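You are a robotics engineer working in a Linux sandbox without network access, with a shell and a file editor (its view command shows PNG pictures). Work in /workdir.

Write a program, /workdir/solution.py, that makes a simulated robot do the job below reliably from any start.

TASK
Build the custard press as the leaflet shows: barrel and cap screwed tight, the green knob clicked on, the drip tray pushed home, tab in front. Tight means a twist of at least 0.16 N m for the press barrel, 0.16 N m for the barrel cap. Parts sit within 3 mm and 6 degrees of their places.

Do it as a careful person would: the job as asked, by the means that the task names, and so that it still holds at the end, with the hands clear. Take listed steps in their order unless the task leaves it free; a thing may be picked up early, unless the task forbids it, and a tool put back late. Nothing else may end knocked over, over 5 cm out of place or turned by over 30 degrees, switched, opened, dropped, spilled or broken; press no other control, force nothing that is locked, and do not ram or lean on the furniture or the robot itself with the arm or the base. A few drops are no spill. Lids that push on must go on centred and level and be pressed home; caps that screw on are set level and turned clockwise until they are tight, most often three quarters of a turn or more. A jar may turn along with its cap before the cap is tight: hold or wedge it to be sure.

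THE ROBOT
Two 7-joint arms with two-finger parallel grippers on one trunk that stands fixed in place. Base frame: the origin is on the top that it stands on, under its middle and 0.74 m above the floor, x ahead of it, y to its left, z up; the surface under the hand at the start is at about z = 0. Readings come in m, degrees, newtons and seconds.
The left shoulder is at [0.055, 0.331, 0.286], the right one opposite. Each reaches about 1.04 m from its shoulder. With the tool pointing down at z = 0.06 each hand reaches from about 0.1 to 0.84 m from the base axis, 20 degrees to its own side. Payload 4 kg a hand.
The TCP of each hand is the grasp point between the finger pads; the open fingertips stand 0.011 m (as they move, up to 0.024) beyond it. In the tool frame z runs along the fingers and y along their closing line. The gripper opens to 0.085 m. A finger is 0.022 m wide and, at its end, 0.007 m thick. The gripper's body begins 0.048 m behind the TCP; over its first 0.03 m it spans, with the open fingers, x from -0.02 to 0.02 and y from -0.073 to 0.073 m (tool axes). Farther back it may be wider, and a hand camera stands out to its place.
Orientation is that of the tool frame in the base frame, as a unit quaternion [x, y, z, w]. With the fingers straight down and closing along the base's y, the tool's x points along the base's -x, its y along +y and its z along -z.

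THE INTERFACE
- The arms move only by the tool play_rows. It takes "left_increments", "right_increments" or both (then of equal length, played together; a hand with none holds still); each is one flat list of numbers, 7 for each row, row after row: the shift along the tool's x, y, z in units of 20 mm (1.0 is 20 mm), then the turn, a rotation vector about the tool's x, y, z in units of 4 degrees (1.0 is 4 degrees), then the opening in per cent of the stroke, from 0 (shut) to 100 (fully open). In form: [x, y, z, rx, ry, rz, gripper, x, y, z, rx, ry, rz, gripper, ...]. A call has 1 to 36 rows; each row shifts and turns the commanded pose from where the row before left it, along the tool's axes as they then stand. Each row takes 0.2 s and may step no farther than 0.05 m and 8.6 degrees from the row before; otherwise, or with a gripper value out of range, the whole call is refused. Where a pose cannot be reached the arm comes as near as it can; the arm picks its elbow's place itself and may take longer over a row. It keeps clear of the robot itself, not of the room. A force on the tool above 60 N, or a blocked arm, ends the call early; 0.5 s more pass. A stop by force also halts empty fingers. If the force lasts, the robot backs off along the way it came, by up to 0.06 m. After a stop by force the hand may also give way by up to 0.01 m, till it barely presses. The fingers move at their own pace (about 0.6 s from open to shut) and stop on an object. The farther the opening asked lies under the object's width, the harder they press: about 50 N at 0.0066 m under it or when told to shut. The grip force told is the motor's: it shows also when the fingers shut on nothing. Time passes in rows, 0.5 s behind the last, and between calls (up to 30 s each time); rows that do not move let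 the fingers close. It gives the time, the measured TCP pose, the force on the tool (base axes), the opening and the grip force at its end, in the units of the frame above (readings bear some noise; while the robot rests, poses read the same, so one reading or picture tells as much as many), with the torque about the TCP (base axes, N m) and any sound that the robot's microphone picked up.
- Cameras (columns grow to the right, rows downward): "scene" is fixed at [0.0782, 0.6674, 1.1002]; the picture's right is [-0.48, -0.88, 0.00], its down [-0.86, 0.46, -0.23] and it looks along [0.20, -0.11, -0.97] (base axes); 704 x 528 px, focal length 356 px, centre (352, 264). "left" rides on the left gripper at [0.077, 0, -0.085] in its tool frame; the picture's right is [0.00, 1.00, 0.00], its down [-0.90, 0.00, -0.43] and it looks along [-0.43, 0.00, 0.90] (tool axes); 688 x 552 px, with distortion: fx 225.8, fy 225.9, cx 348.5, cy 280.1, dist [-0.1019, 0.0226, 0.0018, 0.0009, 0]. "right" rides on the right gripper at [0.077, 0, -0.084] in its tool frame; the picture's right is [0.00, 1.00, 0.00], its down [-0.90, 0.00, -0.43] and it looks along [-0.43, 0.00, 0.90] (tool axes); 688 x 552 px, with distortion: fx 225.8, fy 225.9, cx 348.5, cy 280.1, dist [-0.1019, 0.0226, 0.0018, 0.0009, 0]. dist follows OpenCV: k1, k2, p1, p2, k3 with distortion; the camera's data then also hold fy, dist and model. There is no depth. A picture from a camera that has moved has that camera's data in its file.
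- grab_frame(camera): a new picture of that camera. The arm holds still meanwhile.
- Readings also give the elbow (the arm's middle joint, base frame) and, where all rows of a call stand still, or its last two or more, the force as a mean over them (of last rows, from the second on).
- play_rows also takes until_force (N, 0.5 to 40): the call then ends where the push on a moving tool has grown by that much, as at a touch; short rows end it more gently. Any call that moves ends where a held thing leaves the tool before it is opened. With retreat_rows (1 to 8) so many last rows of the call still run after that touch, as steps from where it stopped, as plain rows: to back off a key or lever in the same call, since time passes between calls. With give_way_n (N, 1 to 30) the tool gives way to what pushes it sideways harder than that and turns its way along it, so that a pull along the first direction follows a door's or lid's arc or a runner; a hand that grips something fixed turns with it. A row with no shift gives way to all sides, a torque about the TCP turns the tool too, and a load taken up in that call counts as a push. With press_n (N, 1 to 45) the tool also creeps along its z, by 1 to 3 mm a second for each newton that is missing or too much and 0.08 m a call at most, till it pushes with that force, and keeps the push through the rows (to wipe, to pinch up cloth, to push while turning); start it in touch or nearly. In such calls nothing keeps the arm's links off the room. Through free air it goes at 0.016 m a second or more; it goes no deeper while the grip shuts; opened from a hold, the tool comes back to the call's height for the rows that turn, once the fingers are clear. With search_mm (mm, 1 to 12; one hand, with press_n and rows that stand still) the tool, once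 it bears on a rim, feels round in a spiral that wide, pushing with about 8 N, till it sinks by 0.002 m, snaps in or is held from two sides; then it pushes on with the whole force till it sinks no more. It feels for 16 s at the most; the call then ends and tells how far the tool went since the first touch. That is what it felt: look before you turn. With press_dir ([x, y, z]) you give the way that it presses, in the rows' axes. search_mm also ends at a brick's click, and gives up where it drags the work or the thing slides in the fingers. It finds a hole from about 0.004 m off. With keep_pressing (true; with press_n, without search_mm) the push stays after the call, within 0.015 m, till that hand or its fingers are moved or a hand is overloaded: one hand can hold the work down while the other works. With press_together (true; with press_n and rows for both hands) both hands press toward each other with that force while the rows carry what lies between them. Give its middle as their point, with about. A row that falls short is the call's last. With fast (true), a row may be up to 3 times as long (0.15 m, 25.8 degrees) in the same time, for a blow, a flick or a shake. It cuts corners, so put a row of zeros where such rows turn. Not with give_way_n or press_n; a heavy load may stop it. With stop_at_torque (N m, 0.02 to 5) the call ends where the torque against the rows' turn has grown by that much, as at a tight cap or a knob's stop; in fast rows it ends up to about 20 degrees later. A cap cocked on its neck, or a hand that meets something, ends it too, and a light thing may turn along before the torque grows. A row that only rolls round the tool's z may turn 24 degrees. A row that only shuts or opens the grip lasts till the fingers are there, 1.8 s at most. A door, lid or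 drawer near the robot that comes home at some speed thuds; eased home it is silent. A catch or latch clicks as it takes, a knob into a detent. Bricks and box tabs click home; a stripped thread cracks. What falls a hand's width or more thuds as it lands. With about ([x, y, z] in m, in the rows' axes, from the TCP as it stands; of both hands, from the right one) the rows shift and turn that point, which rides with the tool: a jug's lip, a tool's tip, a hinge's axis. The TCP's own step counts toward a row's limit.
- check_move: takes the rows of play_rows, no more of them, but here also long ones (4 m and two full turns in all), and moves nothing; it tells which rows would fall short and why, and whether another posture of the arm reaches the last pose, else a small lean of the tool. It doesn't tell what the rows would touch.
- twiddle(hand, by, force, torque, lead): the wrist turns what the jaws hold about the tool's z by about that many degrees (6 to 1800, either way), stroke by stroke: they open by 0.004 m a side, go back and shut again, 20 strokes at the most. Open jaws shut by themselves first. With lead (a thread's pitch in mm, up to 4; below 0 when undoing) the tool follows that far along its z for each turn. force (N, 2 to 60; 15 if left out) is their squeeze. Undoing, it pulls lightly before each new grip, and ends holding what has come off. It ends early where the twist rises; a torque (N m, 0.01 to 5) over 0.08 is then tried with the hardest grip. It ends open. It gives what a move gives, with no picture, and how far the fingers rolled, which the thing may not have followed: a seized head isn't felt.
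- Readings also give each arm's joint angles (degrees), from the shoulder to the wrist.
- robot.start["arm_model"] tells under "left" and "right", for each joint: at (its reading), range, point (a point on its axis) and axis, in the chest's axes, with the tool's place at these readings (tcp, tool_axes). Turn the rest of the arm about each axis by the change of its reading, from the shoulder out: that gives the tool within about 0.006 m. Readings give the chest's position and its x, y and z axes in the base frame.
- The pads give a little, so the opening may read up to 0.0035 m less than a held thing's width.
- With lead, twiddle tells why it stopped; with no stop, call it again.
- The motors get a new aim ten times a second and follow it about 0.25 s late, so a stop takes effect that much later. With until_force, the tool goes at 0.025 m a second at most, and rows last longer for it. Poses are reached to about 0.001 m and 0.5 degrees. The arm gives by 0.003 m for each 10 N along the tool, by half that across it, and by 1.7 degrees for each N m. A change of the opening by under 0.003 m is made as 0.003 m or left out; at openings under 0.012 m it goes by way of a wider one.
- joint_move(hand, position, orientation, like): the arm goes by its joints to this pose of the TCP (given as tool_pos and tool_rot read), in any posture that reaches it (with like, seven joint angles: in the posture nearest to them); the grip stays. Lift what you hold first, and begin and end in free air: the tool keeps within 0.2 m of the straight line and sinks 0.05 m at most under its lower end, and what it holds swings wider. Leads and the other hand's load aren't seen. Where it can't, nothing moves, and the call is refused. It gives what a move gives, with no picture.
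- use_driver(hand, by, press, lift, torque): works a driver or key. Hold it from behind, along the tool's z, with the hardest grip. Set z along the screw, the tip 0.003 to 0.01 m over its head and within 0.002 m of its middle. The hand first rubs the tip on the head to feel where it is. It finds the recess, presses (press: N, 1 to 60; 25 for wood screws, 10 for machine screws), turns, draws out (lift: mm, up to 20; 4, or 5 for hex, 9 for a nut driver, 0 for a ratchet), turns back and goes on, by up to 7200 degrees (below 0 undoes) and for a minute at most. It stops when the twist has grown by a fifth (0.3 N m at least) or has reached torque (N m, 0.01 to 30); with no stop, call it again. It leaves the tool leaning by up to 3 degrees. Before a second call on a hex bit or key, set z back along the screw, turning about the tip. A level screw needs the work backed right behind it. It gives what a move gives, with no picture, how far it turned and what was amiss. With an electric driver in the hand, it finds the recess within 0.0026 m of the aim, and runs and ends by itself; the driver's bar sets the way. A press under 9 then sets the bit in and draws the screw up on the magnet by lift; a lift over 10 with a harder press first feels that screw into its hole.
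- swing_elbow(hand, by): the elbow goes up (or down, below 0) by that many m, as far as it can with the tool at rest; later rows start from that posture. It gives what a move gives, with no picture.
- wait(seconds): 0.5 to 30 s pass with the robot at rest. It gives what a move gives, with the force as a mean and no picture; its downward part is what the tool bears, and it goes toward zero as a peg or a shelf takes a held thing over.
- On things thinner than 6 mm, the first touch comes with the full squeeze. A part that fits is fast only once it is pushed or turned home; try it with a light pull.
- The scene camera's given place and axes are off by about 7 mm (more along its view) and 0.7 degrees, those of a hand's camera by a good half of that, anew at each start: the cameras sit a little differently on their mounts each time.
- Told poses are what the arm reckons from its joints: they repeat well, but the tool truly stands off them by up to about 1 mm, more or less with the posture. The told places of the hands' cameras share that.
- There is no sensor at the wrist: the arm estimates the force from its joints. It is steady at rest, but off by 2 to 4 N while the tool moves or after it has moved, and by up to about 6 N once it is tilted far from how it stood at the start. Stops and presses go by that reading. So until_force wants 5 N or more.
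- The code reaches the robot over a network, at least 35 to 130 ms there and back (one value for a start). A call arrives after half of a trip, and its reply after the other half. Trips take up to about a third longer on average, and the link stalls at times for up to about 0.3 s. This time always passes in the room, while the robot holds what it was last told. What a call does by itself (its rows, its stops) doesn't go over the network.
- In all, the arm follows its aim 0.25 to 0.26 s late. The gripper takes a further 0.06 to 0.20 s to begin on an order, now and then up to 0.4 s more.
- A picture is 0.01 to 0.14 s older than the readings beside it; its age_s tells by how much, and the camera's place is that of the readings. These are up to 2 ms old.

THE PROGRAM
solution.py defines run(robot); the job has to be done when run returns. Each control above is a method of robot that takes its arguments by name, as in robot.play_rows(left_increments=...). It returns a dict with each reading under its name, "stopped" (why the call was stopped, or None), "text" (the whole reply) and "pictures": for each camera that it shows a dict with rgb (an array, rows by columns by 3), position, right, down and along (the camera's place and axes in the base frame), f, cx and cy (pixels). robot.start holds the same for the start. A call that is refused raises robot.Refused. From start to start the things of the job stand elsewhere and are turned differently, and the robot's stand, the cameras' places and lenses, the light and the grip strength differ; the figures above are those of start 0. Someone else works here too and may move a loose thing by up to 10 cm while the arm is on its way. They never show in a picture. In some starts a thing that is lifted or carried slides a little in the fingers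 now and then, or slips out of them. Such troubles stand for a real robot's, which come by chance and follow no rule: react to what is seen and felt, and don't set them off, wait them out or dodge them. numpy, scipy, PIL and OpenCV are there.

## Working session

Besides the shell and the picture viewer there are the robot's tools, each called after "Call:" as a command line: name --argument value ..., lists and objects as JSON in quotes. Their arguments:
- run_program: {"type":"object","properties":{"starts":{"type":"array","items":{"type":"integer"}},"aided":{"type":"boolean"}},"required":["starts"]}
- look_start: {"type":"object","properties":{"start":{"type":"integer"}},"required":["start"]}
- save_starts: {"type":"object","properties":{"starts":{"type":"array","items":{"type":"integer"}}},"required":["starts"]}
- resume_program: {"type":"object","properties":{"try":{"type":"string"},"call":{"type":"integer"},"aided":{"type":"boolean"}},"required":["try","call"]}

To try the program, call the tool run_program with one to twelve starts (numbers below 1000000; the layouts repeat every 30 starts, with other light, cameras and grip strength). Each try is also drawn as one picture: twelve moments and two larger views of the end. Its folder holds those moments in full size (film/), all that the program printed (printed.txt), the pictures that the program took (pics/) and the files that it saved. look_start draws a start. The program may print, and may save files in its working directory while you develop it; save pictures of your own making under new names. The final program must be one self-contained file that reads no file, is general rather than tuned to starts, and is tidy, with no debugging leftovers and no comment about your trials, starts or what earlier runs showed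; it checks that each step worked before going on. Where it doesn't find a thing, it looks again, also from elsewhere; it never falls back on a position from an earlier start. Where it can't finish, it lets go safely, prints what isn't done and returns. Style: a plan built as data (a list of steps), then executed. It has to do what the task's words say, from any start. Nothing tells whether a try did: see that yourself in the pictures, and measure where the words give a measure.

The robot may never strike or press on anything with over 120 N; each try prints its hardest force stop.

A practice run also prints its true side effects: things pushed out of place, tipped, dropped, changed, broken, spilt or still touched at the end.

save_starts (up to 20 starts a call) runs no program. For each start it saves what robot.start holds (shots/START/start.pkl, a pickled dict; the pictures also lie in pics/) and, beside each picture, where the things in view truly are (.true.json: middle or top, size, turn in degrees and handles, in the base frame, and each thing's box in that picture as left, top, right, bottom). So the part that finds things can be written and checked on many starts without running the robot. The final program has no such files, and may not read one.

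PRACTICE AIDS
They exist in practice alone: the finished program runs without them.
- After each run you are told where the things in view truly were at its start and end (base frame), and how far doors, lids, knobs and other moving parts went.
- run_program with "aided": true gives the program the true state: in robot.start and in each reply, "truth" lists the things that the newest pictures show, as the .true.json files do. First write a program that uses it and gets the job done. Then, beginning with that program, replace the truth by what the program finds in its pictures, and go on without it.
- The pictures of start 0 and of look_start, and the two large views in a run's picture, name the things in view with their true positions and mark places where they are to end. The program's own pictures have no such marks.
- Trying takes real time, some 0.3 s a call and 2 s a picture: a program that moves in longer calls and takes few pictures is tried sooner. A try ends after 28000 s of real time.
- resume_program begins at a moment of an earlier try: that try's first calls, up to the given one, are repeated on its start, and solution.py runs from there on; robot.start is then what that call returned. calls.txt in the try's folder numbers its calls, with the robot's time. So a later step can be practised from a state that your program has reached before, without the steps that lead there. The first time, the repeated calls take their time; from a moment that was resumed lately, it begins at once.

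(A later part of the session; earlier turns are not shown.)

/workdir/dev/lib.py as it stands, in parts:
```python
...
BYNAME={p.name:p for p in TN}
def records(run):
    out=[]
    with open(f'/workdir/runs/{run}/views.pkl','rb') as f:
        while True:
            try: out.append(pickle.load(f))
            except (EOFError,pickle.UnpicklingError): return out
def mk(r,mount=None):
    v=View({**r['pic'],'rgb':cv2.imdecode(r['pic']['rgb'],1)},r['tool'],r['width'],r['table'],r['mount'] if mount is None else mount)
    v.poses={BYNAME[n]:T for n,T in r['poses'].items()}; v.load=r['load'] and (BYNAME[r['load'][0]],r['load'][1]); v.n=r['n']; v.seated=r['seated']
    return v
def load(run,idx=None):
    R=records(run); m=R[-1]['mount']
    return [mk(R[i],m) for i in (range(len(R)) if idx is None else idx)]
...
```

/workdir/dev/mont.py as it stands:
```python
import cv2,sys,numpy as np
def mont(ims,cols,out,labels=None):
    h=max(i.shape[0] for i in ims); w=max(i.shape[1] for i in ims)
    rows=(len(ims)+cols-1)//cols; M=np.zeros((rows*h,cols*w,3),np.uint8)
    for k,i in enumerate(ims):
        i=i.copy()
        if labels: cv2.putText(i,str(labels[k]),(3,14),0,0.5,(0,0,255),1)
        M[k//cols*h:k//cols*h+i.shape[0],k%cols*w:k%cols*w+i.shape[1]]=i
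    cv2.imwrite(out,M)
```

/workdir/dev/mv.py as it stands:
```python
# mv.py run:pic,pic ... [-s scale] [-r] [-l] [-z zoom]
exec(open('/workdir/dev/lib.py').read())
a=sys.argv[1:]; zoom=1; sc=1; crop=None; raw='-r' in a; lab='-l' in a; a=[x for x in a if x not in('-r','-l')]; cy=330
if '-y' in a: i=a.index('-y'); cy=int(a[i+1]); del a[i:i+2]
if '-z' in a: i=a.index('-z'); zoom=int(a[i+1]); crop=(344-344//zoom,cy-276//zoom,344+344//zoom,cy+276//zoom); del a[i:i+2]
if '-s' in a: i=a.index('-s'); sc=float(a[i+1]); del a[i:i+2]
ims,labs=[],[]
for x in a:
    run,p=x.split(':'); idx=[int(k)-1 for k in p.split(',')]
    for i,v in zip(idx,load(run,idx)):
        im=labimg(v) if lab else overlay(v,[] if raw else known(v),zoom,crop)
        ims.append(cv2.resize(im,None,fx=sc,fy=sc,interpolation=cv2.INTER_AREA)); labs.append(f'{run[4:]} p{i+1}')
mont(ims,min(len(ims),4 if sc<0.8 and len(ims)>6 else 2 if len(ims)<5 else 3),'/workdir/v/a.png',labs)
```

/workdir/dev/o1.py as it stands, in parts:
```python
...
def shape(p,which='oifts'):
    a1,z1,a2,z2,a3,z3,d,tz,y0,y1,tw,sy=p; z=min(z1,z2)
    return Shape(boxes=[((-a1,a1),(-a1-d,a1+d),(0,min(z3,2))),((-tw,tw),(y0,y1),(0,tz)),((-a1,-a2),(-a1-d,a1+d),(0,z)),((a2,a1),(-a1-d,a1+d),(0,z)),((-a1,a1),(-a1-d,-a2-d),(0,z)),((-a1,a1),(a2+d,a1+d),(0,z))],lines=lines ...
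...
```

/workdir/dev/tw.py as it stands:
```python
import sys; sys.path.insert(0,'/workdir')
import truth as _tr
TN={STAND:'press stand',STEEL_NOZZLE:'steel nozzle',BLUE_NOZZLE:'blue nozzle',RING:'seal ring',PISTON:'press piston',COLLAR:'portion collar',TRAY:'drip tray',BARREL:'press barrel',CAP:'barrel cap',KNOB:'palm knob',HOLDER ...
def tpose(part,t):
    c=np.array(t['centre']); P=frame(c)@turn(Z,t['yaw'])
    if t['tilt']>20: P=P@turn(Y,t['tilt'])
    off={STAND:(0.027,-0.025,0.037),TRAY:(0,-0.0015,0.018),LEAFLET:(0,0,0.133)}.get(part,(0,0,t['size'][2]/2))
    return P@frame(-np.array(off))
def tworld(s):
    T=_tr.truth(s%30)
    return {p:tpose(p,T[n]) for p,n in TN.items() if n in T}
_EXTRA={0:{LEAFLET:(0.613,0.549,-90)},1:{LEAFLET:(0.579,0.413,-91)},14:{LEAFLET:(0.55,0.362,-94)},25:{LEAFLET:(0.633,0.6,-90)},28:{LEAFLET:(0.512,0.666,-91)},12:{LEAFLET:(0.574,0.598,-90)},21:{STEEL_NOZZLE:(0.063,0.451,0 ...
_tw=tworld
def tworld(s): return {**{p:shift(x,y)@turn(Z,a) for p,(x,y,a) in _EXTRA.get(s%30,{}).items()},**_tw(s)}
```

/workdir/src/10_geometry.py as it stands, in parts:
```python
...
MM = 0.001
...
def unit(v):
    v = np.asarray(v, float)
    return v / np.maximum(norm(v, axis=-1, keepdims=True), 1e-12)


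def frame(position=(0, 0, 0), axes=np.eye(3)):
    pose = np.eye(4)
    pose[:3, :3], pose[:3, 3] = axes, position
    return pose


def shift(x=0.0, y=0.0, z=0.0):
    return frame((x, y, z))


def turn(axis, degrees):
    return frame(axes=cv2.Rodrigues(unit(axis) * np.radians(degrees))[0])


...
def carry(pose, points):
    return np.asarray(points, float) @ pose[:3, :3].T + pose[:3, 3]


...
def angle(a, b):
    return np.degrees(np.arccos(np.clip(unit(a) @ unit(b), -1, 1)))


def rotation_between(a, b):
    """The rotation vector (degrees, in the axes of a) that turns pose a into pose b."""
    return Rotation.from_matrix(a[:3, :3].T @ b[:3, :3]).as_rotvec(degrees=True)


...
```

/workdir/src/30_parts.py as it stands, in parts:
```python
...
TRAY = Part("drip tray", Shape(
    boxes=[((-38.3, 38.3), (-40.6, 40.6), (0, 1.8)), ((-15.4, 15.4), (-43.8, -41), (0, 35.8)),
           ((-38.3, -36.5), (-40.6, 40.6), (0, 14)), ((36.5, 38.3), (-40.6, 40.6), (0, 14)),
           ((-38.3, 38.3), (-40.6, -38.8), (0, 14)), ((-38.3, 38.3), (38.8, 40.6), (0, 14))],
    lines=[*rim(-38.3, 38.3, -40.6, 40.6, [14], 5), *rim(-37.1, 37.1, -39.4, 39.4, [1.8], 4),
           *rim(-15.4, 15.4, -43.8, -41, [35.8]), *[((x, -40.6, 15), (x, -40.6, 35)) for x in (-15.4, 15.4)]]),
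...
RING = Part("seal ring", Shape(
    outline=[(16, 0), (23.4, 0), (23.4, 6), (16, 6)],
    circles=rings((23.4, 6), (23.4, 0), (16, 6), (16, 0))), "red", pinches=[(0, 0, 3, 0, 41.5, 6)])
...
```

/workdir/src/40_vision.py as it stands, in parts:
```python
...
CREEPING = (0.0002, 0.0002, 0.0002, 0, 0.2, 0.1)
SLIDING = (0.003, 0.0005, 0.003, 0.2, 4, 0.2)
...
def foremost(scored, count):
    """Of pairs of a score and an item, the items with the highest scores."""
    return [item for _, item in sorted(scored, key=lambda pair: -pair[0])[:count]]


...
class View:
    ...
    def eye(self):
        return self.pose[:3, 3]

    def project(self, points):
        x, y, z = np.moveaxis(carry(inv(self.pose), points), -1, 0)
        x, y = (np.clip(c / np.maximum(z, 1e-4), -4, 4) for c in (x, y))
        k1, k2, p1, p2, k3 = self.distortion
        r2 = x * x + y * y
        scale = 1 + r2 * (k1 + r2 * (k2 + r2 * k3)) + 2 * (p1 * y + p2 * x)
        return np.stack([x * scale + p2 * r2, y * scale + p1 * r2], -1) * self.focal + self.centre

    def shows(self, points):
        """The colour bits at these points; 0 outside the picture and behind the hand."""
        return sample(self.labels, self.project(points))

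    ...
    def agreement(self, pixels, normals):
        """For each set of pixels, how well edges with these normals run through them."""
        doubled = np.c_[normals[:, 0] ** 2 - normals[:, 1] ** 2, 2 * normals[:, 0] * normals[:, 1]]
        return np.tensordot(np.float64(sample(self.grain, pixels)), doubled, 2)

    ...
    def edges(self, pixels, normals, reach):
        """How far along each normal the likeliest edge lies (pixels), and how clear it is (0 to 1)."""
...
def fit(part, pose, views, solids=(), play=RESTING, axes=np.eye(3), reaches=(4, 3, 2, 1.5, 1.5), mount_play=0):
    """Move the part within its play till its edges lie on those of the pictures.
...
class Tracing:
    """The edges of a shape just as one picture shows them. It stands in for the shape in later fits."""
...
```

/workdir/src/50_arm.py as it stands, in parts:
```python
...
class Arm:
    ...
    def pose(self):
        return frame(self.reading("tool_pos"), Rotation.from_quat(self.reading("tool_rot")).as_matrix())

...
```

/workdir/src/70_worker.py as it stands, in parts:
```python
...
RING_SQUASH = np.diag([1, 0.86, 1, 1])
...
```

View /workdir/v/a.png

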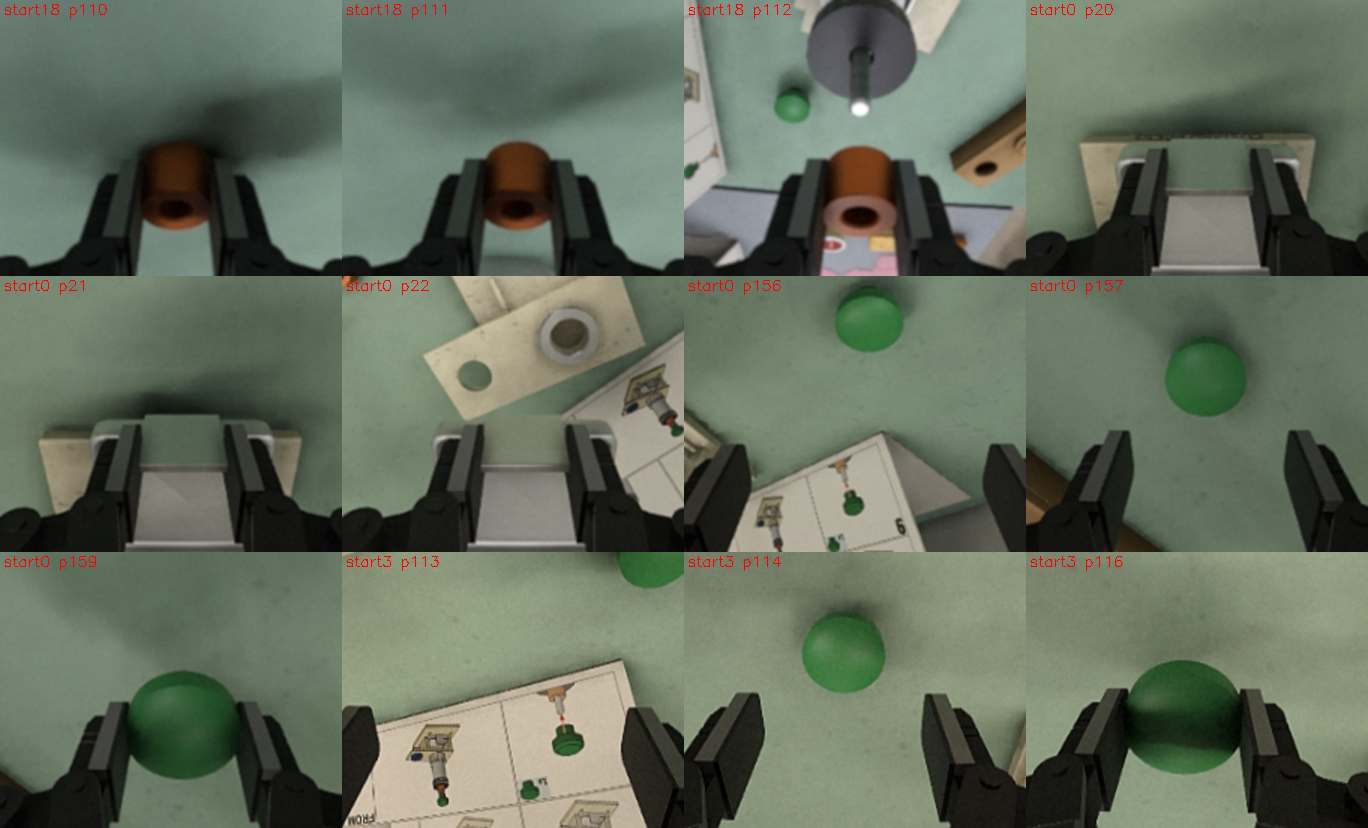

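```bash
cd /workdir && cat > dev/t9.py <<'E'
# builds a dataset of in-hand cases (reference picture, later picture, true slide) -> /tmp/hand.pkl
exec(open('/workdir/dev/lib.py').read())
def tr(r,part):
    t=r.get('truth'); t=t.get('things',[]) if isinstance(t,dict) else t or []
    return next((x for x in t if x['name']==TN[part]),None)
out=[]
for run in sys.argv[1:]:
    R=records(run); ref=None
    for i,r in enumerate(R):
        if not r['load']: ref=None; continue
        part=BYNAME[r['load'][0]]
        if ref is None: ref=i-1; held=r['load'][1]; t0=tr(R[ref],part)
        t=tr(r,part)
        if not t or not t0 or r['width']<0.002: continue
        true=(carry(inv(r['tool']),t['centre'])-carry(inv(R[ref]['tool']),t0['centre']))*1000
        out.append(dict(run=run,i=i+1,part=part.name,ref={**R[ref],'truth':0},rec={**r,'truth':0},held=held,true=true,dtilt=t['tilt']-angle((r['tool']@held)[:3,2],Z)))
pickle.dump(out,open('/tmp/hand.pkl','wb')); print(len(out))
E
python dev/t9.py $(ls -d runs/02[23]_* | sed 's/runs.//')
cat > dev/t10.py <<'E'
exec(open('/workdir/dev/lib.py').read())
C=pickle.load(open('/tmp/hand.pkl','rb')); k=int(sys.argv[1]); rng=np.random.default_rng(k)
exec(open('/workdir/dev/exp.py').read())
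res=[]
for c in C[k::2]:
    part=BYNAME[c['part']]; g,v,held=mk(c['ref']),mk(c['rec']),c['held']
    sq=inv(held)@RING_SQUASH@held if part is RING else np.eye(4); sq[:3,3]=0
    traced=copy.copy(part); traced.shape=Tracing(part.shape,g.tool@held,g,sq)
    if part.colour in('grey','black'): traced.colour='any'
    so=[(p.shape,T) for p,T in v.poses.items()]
    kind='gone' if norm(c['true'])>22 else 'real' if norm(c['true'])>3.2 or abs(c['dtilt'])>3 else 'none'
    for syn in (0,1) if kind=='none' else (0,):
        a=rng.uniform(0,2*np.pi); m=rng.uniform(2.5,5)*MM*syn; p=rng.uniform(-6,6)*syn
        start=shift(m*np.cos(a),0,m*np.sin(a))@shift(z=.012)@turn(Y,p)@shift(z=-.012)@held
        F=features(traced,start,v,so); F.update(kind='syn' if syn else kind,held=held,start=start,name=f"{c['run']} {c['i']} {part.name}",part=part.name,true=c['true'],dtilt=c['dtilt']); res.append(F)
pickle.dump(res,open(f'/tmp/f{k}.pkl','wb'))
E
cat > dev/exp.py <<'E'
def matches(part,pose,view):
    pts=carry(pose,part.shape.points); px=view.project(pts); n=unit(view.project(pts+0.1*MM*part.shape.tangents@pose[:3,:3].T)-px)[:,::-1]*[1,-1]
    off,clear=view.edges(px,n,2); return px,n,off,clear,view.shows(pts)>0
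def features(part,held,view,solids):
    def sight(start, play, reaches): return fit(part, view.tool @ start, [view], solids, play, view.tool[:3, :3], reaches)
    stayed=sight(held,CREEPING,(2.5,1.5,1.5))
    points, tangents = (carry(held, part.shape.points + k * part.shape.tangents)[::2] for k in (0, 0.1 * MM))
    shifts = MM * np.array([(x, 0, z) for x in np.arange(-7, 7.1, 0.7) for z in np.arange(-7, 7.1, 0.7)])
    starts = []
    for pitch in np.arange(-24, 25, 1.5):
        swivel = shift(z=0.012) @ turn(Y, pitch) @ shift(z=-0.012)
        here, ahead = (view.project(carry(view.tool @ swivel, p)) for p in (points, tangents))
        pixels = view.project(carry(view.tool, carry(swivel, points) + shifts[:, None]))
        scores = view.agreement(pixels, unit(ahead - here)[:, ::-1] * [1, -1])/len(points)-0.002*abs(pitch)-5*norm(shifts,axis=1)
        starts.append((scores.max(), frame(shifts[scores.argmax()]) @ swivel @ held))
    S=[sight(start, SLIDING, (3, 2, 1.5, 1.5)) for start in foremost(starts, 4)]
    return dict(H=[(s.quality,inv(view.tool)@s.pose,matches(part,s.pose,view)) for s in [stayed]+S])
E
python dev/t10.py 0 & python dev/t10.py 1; wait
cat > dev/t11.py <<'E'
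exec(open('/workdir/dev/lib.py').read())
F=pickle.load(open('/tmp/f0.pkl','rb'))+pickle.load(open('/tmp/f1.pkl','rb'))
def err(f,T):
    p=BYNAME[f['part']]; pt=np.array([0,.04,0]) if p is TRAY else np.zeros(3)
    return abs((carry(T,pt)-carry(f['held'],pt))[0])*1000, abs((carry(T,pt)-carry(f['held'],pt))[2])*1000, angle(T[:3,2],f['held'][:3,2])
def feat(f,h):
    (q0,T0,(p0,n0,o0,c0,k0)),(q1,T1,(p1,n1,o1,c1,k1))=f['H'][0],h
    D=(np.abs(((p1-p0)*n0).sum(1))>1.5)&k0&k1
    m=lambda o,c:(c*np.exp(-(o/1.3)**2))[D].sum()/(D.sum()+3)
    return D.mean(),m(o0,c0),m(o1,c1)
if __name__=='__main__':
  for kind in ('none','real','gone','syn'):
    n=0
    for f in sorted(F,key=lambda f:f['name']):
        if f['kind']!=kind: continue
        h=max(f['H'][1:],key=lambda h:h[0]); d,a,b=feat(f,h); n+=1
        if kind=='none' and (d<0.1 or b<a+0.1) and f['H'][0][0]>0.3 or kind=='syn' and n%5: continue
        print(kind,f['name'][4:],'N',len(h[2][0]),'q %.2f %.2f D %.2f stay %.2f slid %.2f'%(f['H'][0][0],h[0],d,a,b),'err',np.array(err(f,f['H'][0][1])),np.array(err(f,h[1])))
    print(kind,n)
E
python dev/t11.py | sed 's/  */ /g'
```

```text
180
none start14 55 drip tray N 80 q 0.45 0.66 D 0.68 stay 0.46 slid 0.60 err [0.1 0.1 0. ] [10.8 14.1 13.2]
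none start21 21 drip tray N 181 q 0.57 0.66 D 0.41 stay 0.49 slid 0.89 err [0.2 0. 0. ] [1.1 3.7 1.7]
none start26 136 knob N 107 q 0.42 0.50 D 0.50 stay 0.32 slid 0.43 err [0.1 0.1 0. ] [1. 1.3 9.5]
none start26 23 drip tray N 148 q 0.37 0.71 D 0.47 stay 0.40 slid 0.71 err [0. 0. 0.] [1.9 2.1 1.4]
none start26 24 drip tray N 148 q 0.46 0.73 D 0.62 stay 0.31 slid 0.53 err [0.2 0. 0.1] [1.7 2.4 0.8]
none start26 25 drip tray N 148 q 0.49 0.68 D 0.43 stay 0.34 slid 0.64 err [0.1 0. 0.1] [2.1 2.7 0.9]
none start26 54 blue nozzle N 231 q 0.20 0.81 D 0.71 stay 0.17 slid 0.86 err [0.1 0.1 0. ] [1.6 0.3 0.2]
none start7 28 drip tray N 182 q 0.33 0.41 D 0.21 stay 0.21 slid 0.35 err [0. 0. 0.1] [0.1 3.2 1.9]
none start7 35 drip tray N 165 q 0.36 0.68 D 0.66 stay 0.52 slid 0.67 err [0.2 0. 0.1] [0.7 2.4 0.3]
none start9 21 drip tray N 153 q 0.39 0.63 D 0.37 stay 0.30 slid 0.56 err [0.2 0. 0.1] [2.6 2.8 0.1]
none start9 22 drip tray N 153 q 0.47 0.67 D 0.59 stay 0.28 slid 0.51 err [0.1 0. 0. ] [5.5 2.8 3. ]
none start9 56 seal ring N 292 q 0.31 0.67 D 0.71 stay 0.29 slid 0.77 err [0. 0. 0.] [1. 0.9 0.7]
none start9 57 seal ring N 292 q 0.32 0.71 D 0.74 stay 0.30 slid 0.82 err [0.1 0.1 0. ] [1.6 0.5 0.2]
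none start16 21 drip tray N 185 q 0.67 0.76 D 0.67 stay 0.71 slid 0.85 err [0.2 0.1 0. ] [2.4 4.9 0.8]
none start16 22 drip tray N 185 q 0.69 0.77 D 0.36 stay 0.69 slid 0.89 err [0.1 0.1 0.1] [2.2 3. 0. ]
none start18 100 barrel cap N 199 q 0.14 0.78 D 0.77 stay 0.05 slid 0.80 err [0.1 0. 0. ] [2. 0.4 0. ]
none start18 113 collar N 74 q 0.13 0.61 D 0.58 stay 0.03 slid 0.82 err [0.1 0. 0. ] [1. 3. 1.4]
none start18 122 knob N 119 q 0.06 0.56 D 0.91 stay 0.05 slid 0.61 err [0. 0. 0.] [1.3 1.1 0.4]
none start18 123 knob N 119 q 0.07 0.62 D 0.92 stay 0.06 slid 0.68 err [0. 0. 0.] [1.6 0.8 0.3]
none start18 30 drip tray N 158 q 0.63 0.73 D 0.18 stay 0.07 slid 0.77 err [0.2 0.1 0.1] [1.4 0.2 0.9]
none start18 31 drip tray N 158 q 0.66 0.74 D 0.18 stay 0.19 slid 0.77 err [0. 0. 0.] [1.1 0.1 1. ]
none start18 32 drip tray N 158 q 0.67 0.71 D 0.18 stay 0.40 slid 0.78 err [0.1 0.1 0.1] [1.2 0.5 1. ]
none start18 42 steel nozzle N 241 q 0.20 0.63 D 0.54 stay 0.11 slid 0.66 err [0.1 0. 0. ] [0.5 0.3 0.7]
none start18 43 steel nozzle N 241 q 0.33 0.72 D 0.44 stay 0.24 slid 0.76 err [0. 0. 0.] [0.2 0.7 0.4]
none start18 52 blue nozzle N 221 q 0.08 0.76 D 0.79 stay 0.06 slid 0.88 err [0. 0. 0.] [1.7 0.3 0.1]
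none start18 53 blue nozzle N 221 q 0.07 0.73 D 0.81 stay 0.05 slid 0.83 err [0. 0. 0.] [1.9 0.6 0.1]
none start18 72 barrel N 251 q 0.28 0.47 D 0.73 stay 0.28 slid 0.48 err [0. 0. 0.] [2.6 0.1 0.1]
none start18 73 barrel N 251 q 0.31 0.52 D 0.74 stay 0.33 slid 0.51 err [0. 0. 0.] [3. 0. 0.2]
none start18 88 piston N 135 q 0.33 0.72 D 0.23 stay 0.09 slid 0.76 err [0. 0. 0.] [0.9 5.3 4.6]
none start18 89 piston N 135 q 0.16 0.68 D 0.39 stay 0.13 slid 0.64 err [0. 0. 0.] [1.9 1.7 0.7]
none start18 90 piston N 135 q 0.11 0.68 D 0.44 stay 0.10 slid 0.64 err [0. 0. 0.] [1.5 1.8 1. ]
none start18 99 barrel cap N 199 q 0.18 0.80 D 0.71 stay 0.07 slid 0.83 err [0.1 0.1 0. ] [1.5 0.4 0.2]
none start21 20 drip tray N 180 q 0.79 0.80 D 0.37 stay 0.73 slid 0.91 err [0.1 0. 0. ] [2.4 1.8 1.2]
none start27 118 seal ring N 273 q 0.17 0.44 D 0.72 stay 0.15 slid 0.62 err [0.1 0.1 0. ] [0.8 4. 5.5]
none start27 119 seal ring N 273 q 0.20 0.46 D 0.70 stay 0.17 slid 0.60 err [0.1 0.1 0. ] [0.3 2.6 4. ]
none start27 120 seal ring N 273 q 0.16 0.50 D 0.69 stay 0.18 slid 0.65 err [0. 0. 0.] [0.2 2.2 2.4]
none start27 127 seal ring N 256 q 0.23 0.65 D 0.65 stay 0.20 slid 0.72 err [0.1 0.1 0. ] [0.6 2.6 0.7]
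none start27 128 seal ring N 256 q 0.23 0.58 D 0.62 stay 0.17 slid 0.65 err [0.1 0. 0. ] [0.9 3. 1. ]
none start27 148 piston N 155 q 0.25 0.71 D 0.65 stay 0.25 slid 0.80 err [0. 0. 0.] [0.1 1.7 0.5]
none start27 149 piston N 155 q 0.28 0.77 D 0.62 stay 0.22 slid 0.83 err [0. 0. 0.] [0.9 0. 0.1]
none start27 158 barrel cap N 187 q 0.28 0.79 D 0.57 stay 0.22 slid 0.77 err [0. 0. 0.] [0.9 0.2 0.2]
none start27 159 barrel cap N 187 q 0.26 0.81 D 0.59 stay 0.18 slid 0.81 err [0. 0. 0.] [0.9 0.2 0.1]
none start27 178 knob N 79 q 0.26 0.41 D 0.61 stay 0.20 slid 0.30 err [0. 0. 0.] [11.4 5.6 21.1]
none start27 35 drip tray N 152 q 0.60 0.62 D 0.43 stay 0.52 slid 0.65 err [0.3 0.2 0.1] [2.6 2. 1.8]
none start27 43 drip tray N 149 q 0.58 0.69 D 0.35 stay 0.41 slid 0.66 err [0.1 0.1 0. ] [1.7 1. 1.1]
none start27 44 drip tray N 149 q 0.54 0.71 D 0.57 stay 0.46 slid 0.74 err [0. 0.1 0.1] [1.9 1. 1. ]
none start27 78 steel nozzle N 208 q 0.17 0.79 D 0.88 stay 0.18 slid 0.82 err [0.1 0. 0. ] [3.4 0.7 0.6]
none start27 79 steel nozzle N 208 q 0.19 0.80 D 0.88 stay 0.20 slid 0.83 err [0. 0. 0.] [2.9 1.4 0.2]
none start7 23 drip tray N 195 q 0.32 0.43 D 0.45 stay 0.29 slid 0.59 err [0. 0. 0.] [0.8 4.9 3. ]
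none start7 30 drip tray N 179 q 0.54 0.62 D 0.23 stay 0.48 slid 0.77 err [0.1 0.1 0.1] [0.2 2.6 1. ]
none start7 31 drip tray N 179 q 0.48 0.64 D 0.24 stay 0.44 slid 0.78 err [0.2 0.1 0.2] [0.4 3. 1.3]
none start7 46 drip tray N 128 q 0.46 0.68 D 0.47 stay 0.36 slid 0.65 err [0.1 0. 0. ] [0.7 5. 3.6]
none start7 54 drip tray N 146 q 0.54 0.71 D 0.16 stay 0.26 slid 0.85 err [0. 0. 0.] [0.1 2.8 1.9]
none start7 68 drip tray N 181 q 0.33 0.64 D 0.78 stay 0.30 slid 0.74 err [0. 0.2 0. ] [2.4 3.4 1.5]
none start7 69 drip tray N 181 q 0.31 0.68 D 0.35 stay 0.10 slid 0.83 err [0.1 0.1 0. ] [1.9 3. 0.4]
none 156
real start14 29 drip tray N 71 q 0.87 0.65 D 0.00 stay 0.00 slid 0.00 err [0.1 0.1 0. ] [7.2 5.2 1.3]
real start14 30 drip tray N 71 q 0.54 0.82 D 0.30 stay 0.63 slid 0.79 err [0.1 0.2 0.1] [8.3 4.5 1.8]
real start14 31 drip tray N 71 q 0.74 0.82 D 0.00 stay 0.00 slid 0.00 err [0.1 0.1 0. ] [8.1 4.8 1.8]
real start14 32 drip tray N 71 q 0.61 0.72 D 0.00 stay 0.00 slid 0.00 err [0.1 0. 0.1] [3.8 1.6 1. ]
real start21 22 drip tray N 181 q 0.30 0.46 D 0.80 stay 0.21 slid 0.36 err [0. 0. 0.] [ 1.5 16. 9.8]
real start7 36 drip tray N 165 q 0.32 0.48 D 0.36 stay 0.07 slid 0.33 err [0. 0. 0.] [0.6 5. 3.2]
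real start18 112 collar N 74 q 0.06 0.44 D 0.68 stay 0.03 slid 0.58 err [0. 0. 0.] [0.8 3.2 1.7]
real start7 32 drip tray N 179 q 0.20 0.35 D 0.83 stay 0.23 slid 0.37 err [0. 0. 0.] [ 1.8 10.6 6.5]
real start7 39 drip tray N 155 q 0.23 0.64 D 0.59 stay 0.18 slid 0.75 err [0.1 0. 0.1] [0.4 9.4 5.2]
real start7 40 drip tray N 155 q 0.20 0.64 D 0.76 stay 0.21 slid 0.77 err [0. 0. 0.] [0.3 9.4 5.1]
real start7 47 drip tray N 128 q 0.17 0.49 D 0.88 stay 0.14 slid 0.55 err [0. 0. 0.] [ 3.6 25.3 15.4]
real start7 48 drip tray N 128 q 0.21 0.53 D 0.88 stay 0.18 slid 0.60 err [0. 0. 0.] [ 3.4 23.6 13.8]
real start7 55 drip tray N 146 q 0.11 0.54 D 0.97 stay 0.14 slid 0.62 err [0. 0. 0.] [ 7.7 34.3 21.2]
real start7 56 drip tray N 146 q 0.14 0.70 D 0.97 stay 0.15 slid 0.79 err [0.1 0. 0. ] [ 9. 36.8 23.1]
real 14
gone start14 23 drip tray N 167 q 0.01 0.18 D 0.90 stay 0.02 slid 0.20 err [0. 0. 0.] [ 4.2 39.6 20.4]
gone start21 23 drip tray N 181 q 0.01 0.09 D 0.58 stay 0.02 slid 0.14 err [0. 0. 0.] [3.1 0.8 0.1]
gone start26 62 seal ring N 280 q 0.03 0.36 D 0.96 stay 0.06 slid 0.43 err [0. 0. 0.] [ 9.5 7.2 20.1]
gone start26 63 seal ring N 280 q 0.00 0.00 D 0.92 stay 0.03 slid 0.04 err [0. 0. 0.] [2.5 5.2 0.5]
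gone start26 64 seal ring N 280 q 0.00 0.00 D 0.90 stay 0.03 slid 0.02 err [0. 0. 0.] [1.3 3.4 0.5]
gone start7 37 drip tray N 165 q 0.05 0.08 D 0.83 stay 0.07 slid 0.10 err [0. 0. 0.] [ 9.5 26.7 20. ]
gone start18 81 piston N 129 q 0.05 0.29 D 0.62 stay 0.07 slid 0.48 err [0. 0. 0.] [10.5 8.2 2.9]
gone start27 97 seal ring N 261 q 0.01 0.16 D 0.98 stay 0.03 slid 0.21 err [0. 0. 0.] [ 9.4 7.4 19.8]
gone start27 98 seal ring N 261 q 0.00 0.00 D 0.90 stay 0.06 slid 0.08 err [0. 0. 0.] [2.9 0.9 3.4]
gone start27 99 seal ring N 261 q 0.00 0.00 D 0.94 stay 0.06 slid 0.09 err [0. 0. 0.] [2.2 4.9 7.1]
gone 10
syn start21 20 drip tray N 181 q 0.27 0.78 D 0.76 stay 0.18 slid 0.79 err [1.3 1.5 3. ] [0.7 1.9 1.3]
syn start26 115 barrel cap N 195 q 0.39 0.82 D 0.46 stay 0.10 slid 0.83 err [1.2 4.5 2.8] [0.2 0.5 0.2]
syn start26 127 collar N 90 q 0.02 0.68 D 0.91 stay 0.02 slid 0.82 err [1.4 2.7 1.5] [0.3 0.1 0.3]
syn start26 23 drip tray N 148 q 0.11 0.71 D 0.96 stay 0.13 slid 0.74 err [5.5 7.6 5.2] [1.9 2. 1.4]
syn start26 33 drip tray N 143 q 0.40 0.77 D 0.96 stay 0.28 slid 0.62 err [2.1 4.6 3.1] [0.8 1.3 0.9]
syn start26 53 blue nozzle N 231 q 0.11 0.79 D 0.93 stay 0.14 slid 0.84 err [0.5 4.6 1.6] [1.7 0.1 0.4]
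syn start26 92 barrel N 259 q 0.37 0.77 D 0.39 stay 0.13 slid 0.77 err [0.7 1.5 2.5] [0.3 0.2 0. ]
syn start7 34 drip tray N 165 q 0.12 0.70 D 0.88 stay 0.12 slid 0.76 err [4.8 6.1 3.5] [1.2 0.4 0.9]
syn start9 110 knob N 111 q 0.01 0.48 D 0.95 stay 0.02 slid 0.57 err [4.4 2.8 4. ] [ 5.6 2.1 13.9]
syn start9 36 steel nozzle N 242 q 0.69 0.78 D 0.00 stay 0.00 slid 0.00 err [3.5 1.3 2.7] [1.8 1.1 0. ]
syn start9 55 seal ring N 292 q 0.14 0.73 D 0.86 stay 0.17 slid 0.81 err [2.8 0.1 3.8] [0.9 0.5 0.5]
syn start9 67 barrel N 257 q 0.58 0.70 D 0.14 stay 0.64 slid 0.72 err [0.7 1.7 2.3] [0.5 0.1 0.1]
syn start9 86 barrel cap N 230 q 0.09 0.88 D 0.84 stay 0.10 slid 0.91 err [0.9 3.8 3.7] [0.1 0. 0.1]
syn start14 22 drip tray N 166 q 0.21 0.83 D 0.67 stay 0.15 slid 0.94 err [0.5 3.6 4.4] [0.2 0.3 0.2]
syn start16 20 drip tray N 185 q 0.26 0.83 D 0.95 stay 0.24 slid 0.87 err [4.3 1.3 1.2] [2. 4.1 0.1]
syn start18 113 collar N 74 q 0.18 0.58 D 0.54 stay 0.06 slid 0.79 err [1.3 1.8 1.7] [0.4 2.4 1.5]
syn start18 30 drip tray N 158 q 0.26 0.68 D 0.89 stay 0.34 slid 0.79 err [5.2 9.7 4.9] [2.1 0.3 1.7]
syn start18 43 steel nozzle N 241 q 0.13 0.72 D 0.89 stay 0.14 slid 0.77 err [3.2 1.5 1.9] [0.2 0.7 0.4]
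syn start18 62 seal ring N 270 q 0.08 0.51 D 0.94 stay 0.13 slid 0.64 err [0.5 3.1 3.2] [0.7 0.7 0.3]
syn start18 87 piston N 135 q 0.38 0.87 D 0.57 stay 0.13 slid 0.88 err [6.4 4. 3.9] [0.1 0.2 0.4]
syn start18 99 barrel cap N 199 q 0.17 0.80 D 0.95 stay 0.19 slid 0.84 err [2.5 2.1 1.2] [1.5 0.4 0.1]
syn start27 120 seal ring N 273 q 0.06 0.51 D 0.90 stay 0.10 slid 0.63 err [1.6 2.5 2.5] [0.3 2. 2. ]
syn start27 138 barrel N 203 q 0.29 0.68 D 0.68 stay 0.36 slid 0.77 err [2.4 3.5 0.5] [0.1 0.1 0. ]
syn start27 157 barrel cap N 187 q 0.05 0.82 D 0.95 stay 0.08 slid 0.86 err [4.1 0.8 1.7] [0. 0.4 0.1]
syn start27 169 collar N 80 q 0.38 0.64 D 0.00 stay 0.00 slid 0.00 err [2.4 2.9 0.8] [0.3 0.3 0.1]
syn start27 25 drip tray N 150 q 0.27 0.75 D 0.80 stay 0.27 slid 0.80 err [0.8 2.9 0. ] [1.5 1.7 1.7]
syn start27 35 drip tray N 152 q 0.38 0.64 D 0.56 stay 0.31 slid 0.68 err [1.5 3.5 0.4] [2.4 2.6 0.6]
syn start27 77 steel nozzle N 208 q 0.16 0.79 D 0.84 stay 0.17 slid 0.82 err [1.2 3.2 0.5] [0.5 0.6 0.3]
syn start27 89 blue nozzle N 205 q 0.41 0.68 D 0.22 stay 0.18 slid 0.76 err [3.7 3.7 2.3] [0.4 0. 0.3]
syn start7 31 drip tray N 179 q 0.21 0.64 D 0.71 stay 0.12 slid 0.72 err [2.5 6. 2.7] [0.4 2.9 1.2]
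syn start7 68 drip tray N 181 q 0.17 0.64 D 0.79 stay 0.11 slid 0.74 err [2.8 6. 3.8] [2.4 3.4 1.4]
syn 156
```

```bash
cd /workdir && cat > dev/t12.py <<'E'
__name__='x'; exec(open('/workdir/dev/t11.py').read())
for f in sorted(F,key=lambda f:(f['name'].split()[0],int(f['name'].split()[1]))):
    if f['kind'] not in('none',) or f['H'][0][0]>0.5: continue
    p=BYNAME[f['part']]; H=sorted(f['H'][1:],key=lambda h:-h[0]); s=''
    seen=[]
    for q,T,_ in H:
        d=(carry(T,p.shape.middle)-carry(f['held'],p.shape.middle))*1000; e=np.r_[d,rotation_between(np.eye(4),T@inv(f['held']))[1]]
        if all(norm(e-x)>1.5 for x in seen) and len(seen)<2: seen.append(e); s+=' | %.2f %s'%(q,e)
    print(f['name'][9:],'%.2f'%f['H'][0][0],'true',f['true'],'%.0f'%f['dtilt'],s)
E
python dev/t12.py | sed -e 's/  */ /g' -e 's/\[ /[/g'
```

```text
14 55 drip tray 0.45 true [-0.4 0. 0.2] 1 | 0.66 [-7.8 -0. -4.1 -13.2] | 0.64 [-4.9 -0. -6.7 -12.3]
26 23 drip tray 0.37 true [0.3 0.2 -0.1] -0 | 0.71 [-1.9 0.3 3.2 1.4] | 0.68 [-0.6 0.3 2.6 0.5]
26 24 drip tray 0.46 true [0.1 -0.1 -0.4] 0 | 0.73 [-1.7 0. 3.1 0.8] | 0.73 [-0.6 0. 2.7 -0.2]
26 25 drip tray 0.49 true [-0.5 -0.3 -1. ] -0 | 0.68 [-2. 0.5 3.4 0.9] | 0.62 [-0.5 0.3 2.3 -0.9]
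26 54 blue nozzle 0.20 true [-0.3 0.3 0.2] -0 | 0.81 [-1.5 -0.1 -0.3 -0.2]
26 136 knob 0.42 true [-0.2 0.4 -0.3] -0 | 0.50 [1.6 -0.3 -1.1 -9.5] | 0.47 [0.8 -0.3 -0.3 -10.8]
7 28 drip tray 0.33 true [-0.7 0.2 -0.2] -0 | 0.41 [-0.4 0.1 1.8 -1.9] | 0.37 [-0.7 0.6 1.2 0.6]
7 35 drip tray 0.36 true [0.1 0.2 0.2] -0 | 0.68 [0.7 -0.5 2.2 -0.3] | 0.60 [-0.3 -0. 1.7 1.3]
9 21 drip tray 0.39 true [0.5 -0.2 -0.6] -0 | 0.63 [-2.6 -0.1 2.9 0.1] | 0.62 [-1.4 -0.1 2.2 -1. ]
9 22 drip tray 0.47 true [0.8 0.6 0.4] -0 | 0.67 [-5.3 0.1 5.2 3. ] | 0.64 [-0.7 0.1 2.5 -1.3]
9 36 steel nozzle 0.46 true [0.5 -0.2 -0.3] 1 | 0.78 [1.8 -0.1 -1.1 0. ]
9 37 steel nozzle 0.50 true [0.2 -0.1 -0.5] 1 | 0.79 [1.6 -0.2 -1.1 0. ]
9 56 seal ring 0.31 true [0.4 0.3 -0.4] 2 | 0.67 [1.1 -0.1 0.9 -0.7]
9 57 seal ring 0.32 true [0. 1. -0.1] 0 | 0.71 [1.6 -0.1 0.5 -0.2]
14 23 drip tray 0.48 true [-0.5 1. -0.7] -0 | 0.62 [-3.1 -0.3 1.1 1.2] | 0.43 [-2.7 0.5 3.8 -0.2]
18 42 steel nozzle 0.20 true [0.2 1.1 -1.1] 2 | 0.63 [-0.3 1.4 -0.2 -0.7]
18 43 steel nozzle 0.33 true [0.2 0.3 -0.7] 2 | 0.72 [-0.1 1.1 -0.6 -0.4]
18 52 blue nozzle 0.08 true [0.5 -0.6 -0.4] -0 | 0.76 [1.6 0.4 0.3 0.1]
18 53 blue nozzle 0.07 true [0.6 -0.8 -0.8] -0 | 0.73 [1.8 0.7 0.6 0.1]
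18 62 seal ring 0.35 true [-0.1 0.7 0.2] -0 | 0.51 [0.7 -0.1 0.7 -0.3]
18 63 seal ring 0.41 true [-0.2 0. 0.1] -0 | 0.60 [0.7 -0.4 0.6 -0.2]
18 72 barrel 0.28 true [-0.7 1.1 1. ] -0 | 0.47 [-2.6 0.8 -0.1 -0. ] | 0.40 [-1.6 0.6 -1.2 -2.9]
18 73 barrel 0.31 true [-1. 0.2 0.4] -0 | 0.52 [-2.9 0.5 0. -0.2] | 0.47 [-1. 0.2 -1.4 -2.6]
18 88 piston 0.33 true [1.8 -0.3 -0.5] -0 | 0.72 [4. 0.7 5.4 -4.6] | 0.72 [2.9 0.7 4.2 -2.8]
18 89 piston 0.16 true [0.9 0. -0.3] 0 | 0.68 [1.1 0.9 1.7 0.7] | 0.62 [2.3 0.9 6.1 -3.1]
18 90 piston 0.11 true [1.2 0.2 -0.5] 0 | 0.68 [0.5 1. 1.8 1. ] | 0.65 [3.2 1. 3.6 -3.1]
18 99 barrel cap 0.18 true [0.4 -1.3 -0.6] -0 | 0.80 [1.5 0.5 0.4 -0.2]
18 100 barrel cap 0.14 true [0.5 -1.7 -0.1] -0 | 0.78 [2. 0.8 0.4 0. ]
18 113 collar 0.13 true [0.2 -1. -2.9] -1 | 0.61 [1.2 -0.2 -3.1 -1.4]
18 122 knob 0.06 true [0.5 -1. -0.5] -0 | 0.56 [1.4 0.2 1.1 -0.4]
18 123 knob 0.07 true [0.5 -1.3 -0.2] 0 | 0.62 [1.7 0.2 0.8 -0.3]
27 78 steel nozzle 0.17 true [-0.6 0.3 0.1] 0 | 0.79 [-3.2 -0.4 -0.7 -0.6]
27 79 steel nozzle 0.19 true [-0.2 0.4 0.3] 0 | 0.80 [-2.8 -0.1 -1.4 -0.2]
27 118 seal ring 0.17 true [0.1 0.2 -0.7] -0 | 0.44 [-0.5 -0.7 4. -5.5] | 0.43 [2.3 -0.6 -0.1 -3.3]
27 119 seal ring 0.20 true [0.1 0.2 -0.7] -0 | 0.46 [0.5 -0.9 2.6 -4. ] | 0.46 [3.6 -0.8 -1.5 -0.5]
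27 120 seal ring 0.16 true [-0.2 -0. -0.4] -0 | 0.50 [0.3 -0.6 2.2 -2.4] | 0.49 [1.2 -0.6 1.2 -1.4]
27 127 seal ring 0.23 true [-0.6 -0.9 0.3] -0 | 0.65 [-0.6 -1.8 2.6 -0.7]
27 128 seal ring 0.23 true [-0.6 -0.6 0.1] 0 | 0.58 [-0.8 -1.4 3. -1. ]
27 148 piston 0.25 true [0.9 -0.3 -0.4] -0 | 0.71 [-0.4 -1.6 1.7 0.5] | 0.69 [1.1 -1.6 -1.1 -0.6]
27 149 piston 0.28 true [1. 0.3 -0.3] -0 | 0.77 [0.8 -1.5 0. 0. ] | 0.71 [2.6 -1.4 2.8 -2.8]
27 158 barrel cap 0.28 true [0.7 0. -0.8] -0 | 0.79 [0.9 -1.5 0.2 -0.2]
27 159 barrel cap 0.26 true [1. -0.3 -0.3] -0 | 0.81 [0.9 -1.7 0.2 -0. ]
27 169 collar 0.49 true [-0.4 0.3 -0.1] 1 | 0.63 [-0.1 0.4 -0.6 -0.2]
27 178 knob 0.26 true [-0.7 0.6 -0.4] -0 | 0.41 [-5.6 -0.1 6.7 -21.1] | 0.31 [0.9 -0.3 -0.9 0.6]
27 179 knob 0.31 true [-0.1 0.6 -0. ] -0 | 0.43 [1.2 -0.4 -1. 0.7] | 0.41 [-0.9 -0.4 1.4 -1.1]
7 23 drip tray 0.32 true [1.1 0.2 1.4] 3 | 0.43 [0.3 0.2 2.6 -3. ] | 0.39 [-0.1 -0. 4.6 -5.1]
7 31 drip tray 0.48 true [-0.1 0.6 0.5] -0 | 0.64 [-0.4 0. 2. -1.3] | 0.54 [0.3 -0. 3.2 -4. ]
7 46 drip tray 0.46 true [1.1 -0.2 2.6] 0 | 0.68 [1.2 0.6 2.2 -3.6] | 0.62 [-1.6 0.2 1.7 0.5]
7 68 drip tray 0.33 true [0.3 -0.7 -0.6] -0 | 0.64 [-2.2 -0.4 2.3 -1.5] | 0.62 [-2.1 -0.1 2. 1. ]
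7 69 drip tray 0.31 true [0. -0. 0.1] -0 | 0.68 [-1.9 -0.7 3.3 0.4] | 0.59 [-2.1 -0.3 3.4 -2.4]
```

```bash
cd /workdir && cat > /tmp/a.py <<'E'
exec(open('/workdir/dev/lib.py').read())
np.set_printoptions(precision=2)
R=records('023_start18'); M=[]
for i,r in enumerate(R):
    p=r['pic']; axes=Rotation.from_matrix(np.transpose([p[k] for k in ('right','down','along')])).as_matrix()
    M.append(inv(r['tool'])@frame(p['position'],axes))
for i in (0,1,2,3,49,50,51,52,96,97,98,99,119,120,121,122):
    print(i+1,M[i][:3,3]*1000,rotation_between(M[0],M[i]),R[i]['pic'].get('age_s'),R[i]['pic']['f'],R[i]['pic']['cx'],R[i]['width'])
print({k:v for k,v in R[5]['pic'].items() if k!='rgb'})
D=np.array([np.r_[m[:3,3]*1000,rotation_between(M[0],m)] for m in M]); print(D.mean(0),D.std(0))
E
python /tmp/a.py; python dev/mv.py 023_start18:50,51,52,97,98,100 -z 5 -y 350 -s 0.66 -r
```

```text
1 [ 76.98  -0.74 -85.96] [0. 0. 0.] 0.023 225.8 348.5 0.0851
2 [ 76.26  -0.62 -86.09] [0.03 0.16 0.04] 0.02 225.8 348.5 0.0851
3 [ 76.25  -0.38 -86.32] [-0.01  0.27  0.08] 0.035 225.8 348.5 0.0851
4 [ 76.04   0.3  -86.13] [0.16 0.26 0.16] 0.025 225.8 348.5 0.0851
50 [ 75.94   0.34 -85.9 ] [0.02 0.18 0.14] 0.047 225.8 348.5 0.0464
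51 [ 75.54   0.47 -85.8 ] [0.02 0.3  0.2 ] 0.035 225.8 348.5 0.0464
52 [ 77.47   0.52 -86.27] [0.22 0.28 0.12] 0.052 225.8 348.5 0.0464
53 [ 77.65   0.91 -86.05] [0.25 0.25 0.1 ] 0.041 225.8 348.5 0.0464
97 [ 75.78   0.18 -86.26] [0.1  0.34 0.13] 0.037 225.8 348.5 0.0589
98 [ 75.86   0.05 -86.3 ] [0.04 0.25 0.08] 0.025 225.8 348.5 0.0589
99 [ 77.17   0.94 -86.3 ] [0.26 0.22 0.12] 0.047 225.8 348.5 0.0589
100 [ 77.76   1.17 -86.07] [0.18 0.22 0.11] 0.026 225.8 348.5 0.0589
120 [ 75.99   0.64 -85.99] [-0.06  0.19  0.09] 0.034 225.8 348.5 0.0419
121 [ 75.72   0.37 -86.45] [0.08 0.34 0.14] 0.035 225.8 348.5 0.0419
122 [ 77.53   0.93 -85.98] [0.21 0.24 0.15] 0.022 225.8 348.5 0.0419
123 [ 77.62   0.99 -86.11] [0.24 0.18 0.17] 0.038 225.8 348.5 0.0419
{'position': array([0.18, 0.01, 0.41]), 'right': array([-0.94, -0.34, -0.  ]), 'down': array([-0.33,  0.91,  0.23]), 'along': array([-0.08,  0.22, -0.97]), 'f': 225.8, 'cx': 348.5, 'cy': 280.1, 'fy': 225.9, 'dist': array([-0.1 ,  0.02,  0.  ,  0.  ,  0.  ]), 'model': 'radial', 'age_s': 0.05}
[ 76.31   0.43 -86.06   0.13   0.24   0.14] [0.85 0.66 0.32 0.1  0.08 0.06]
```

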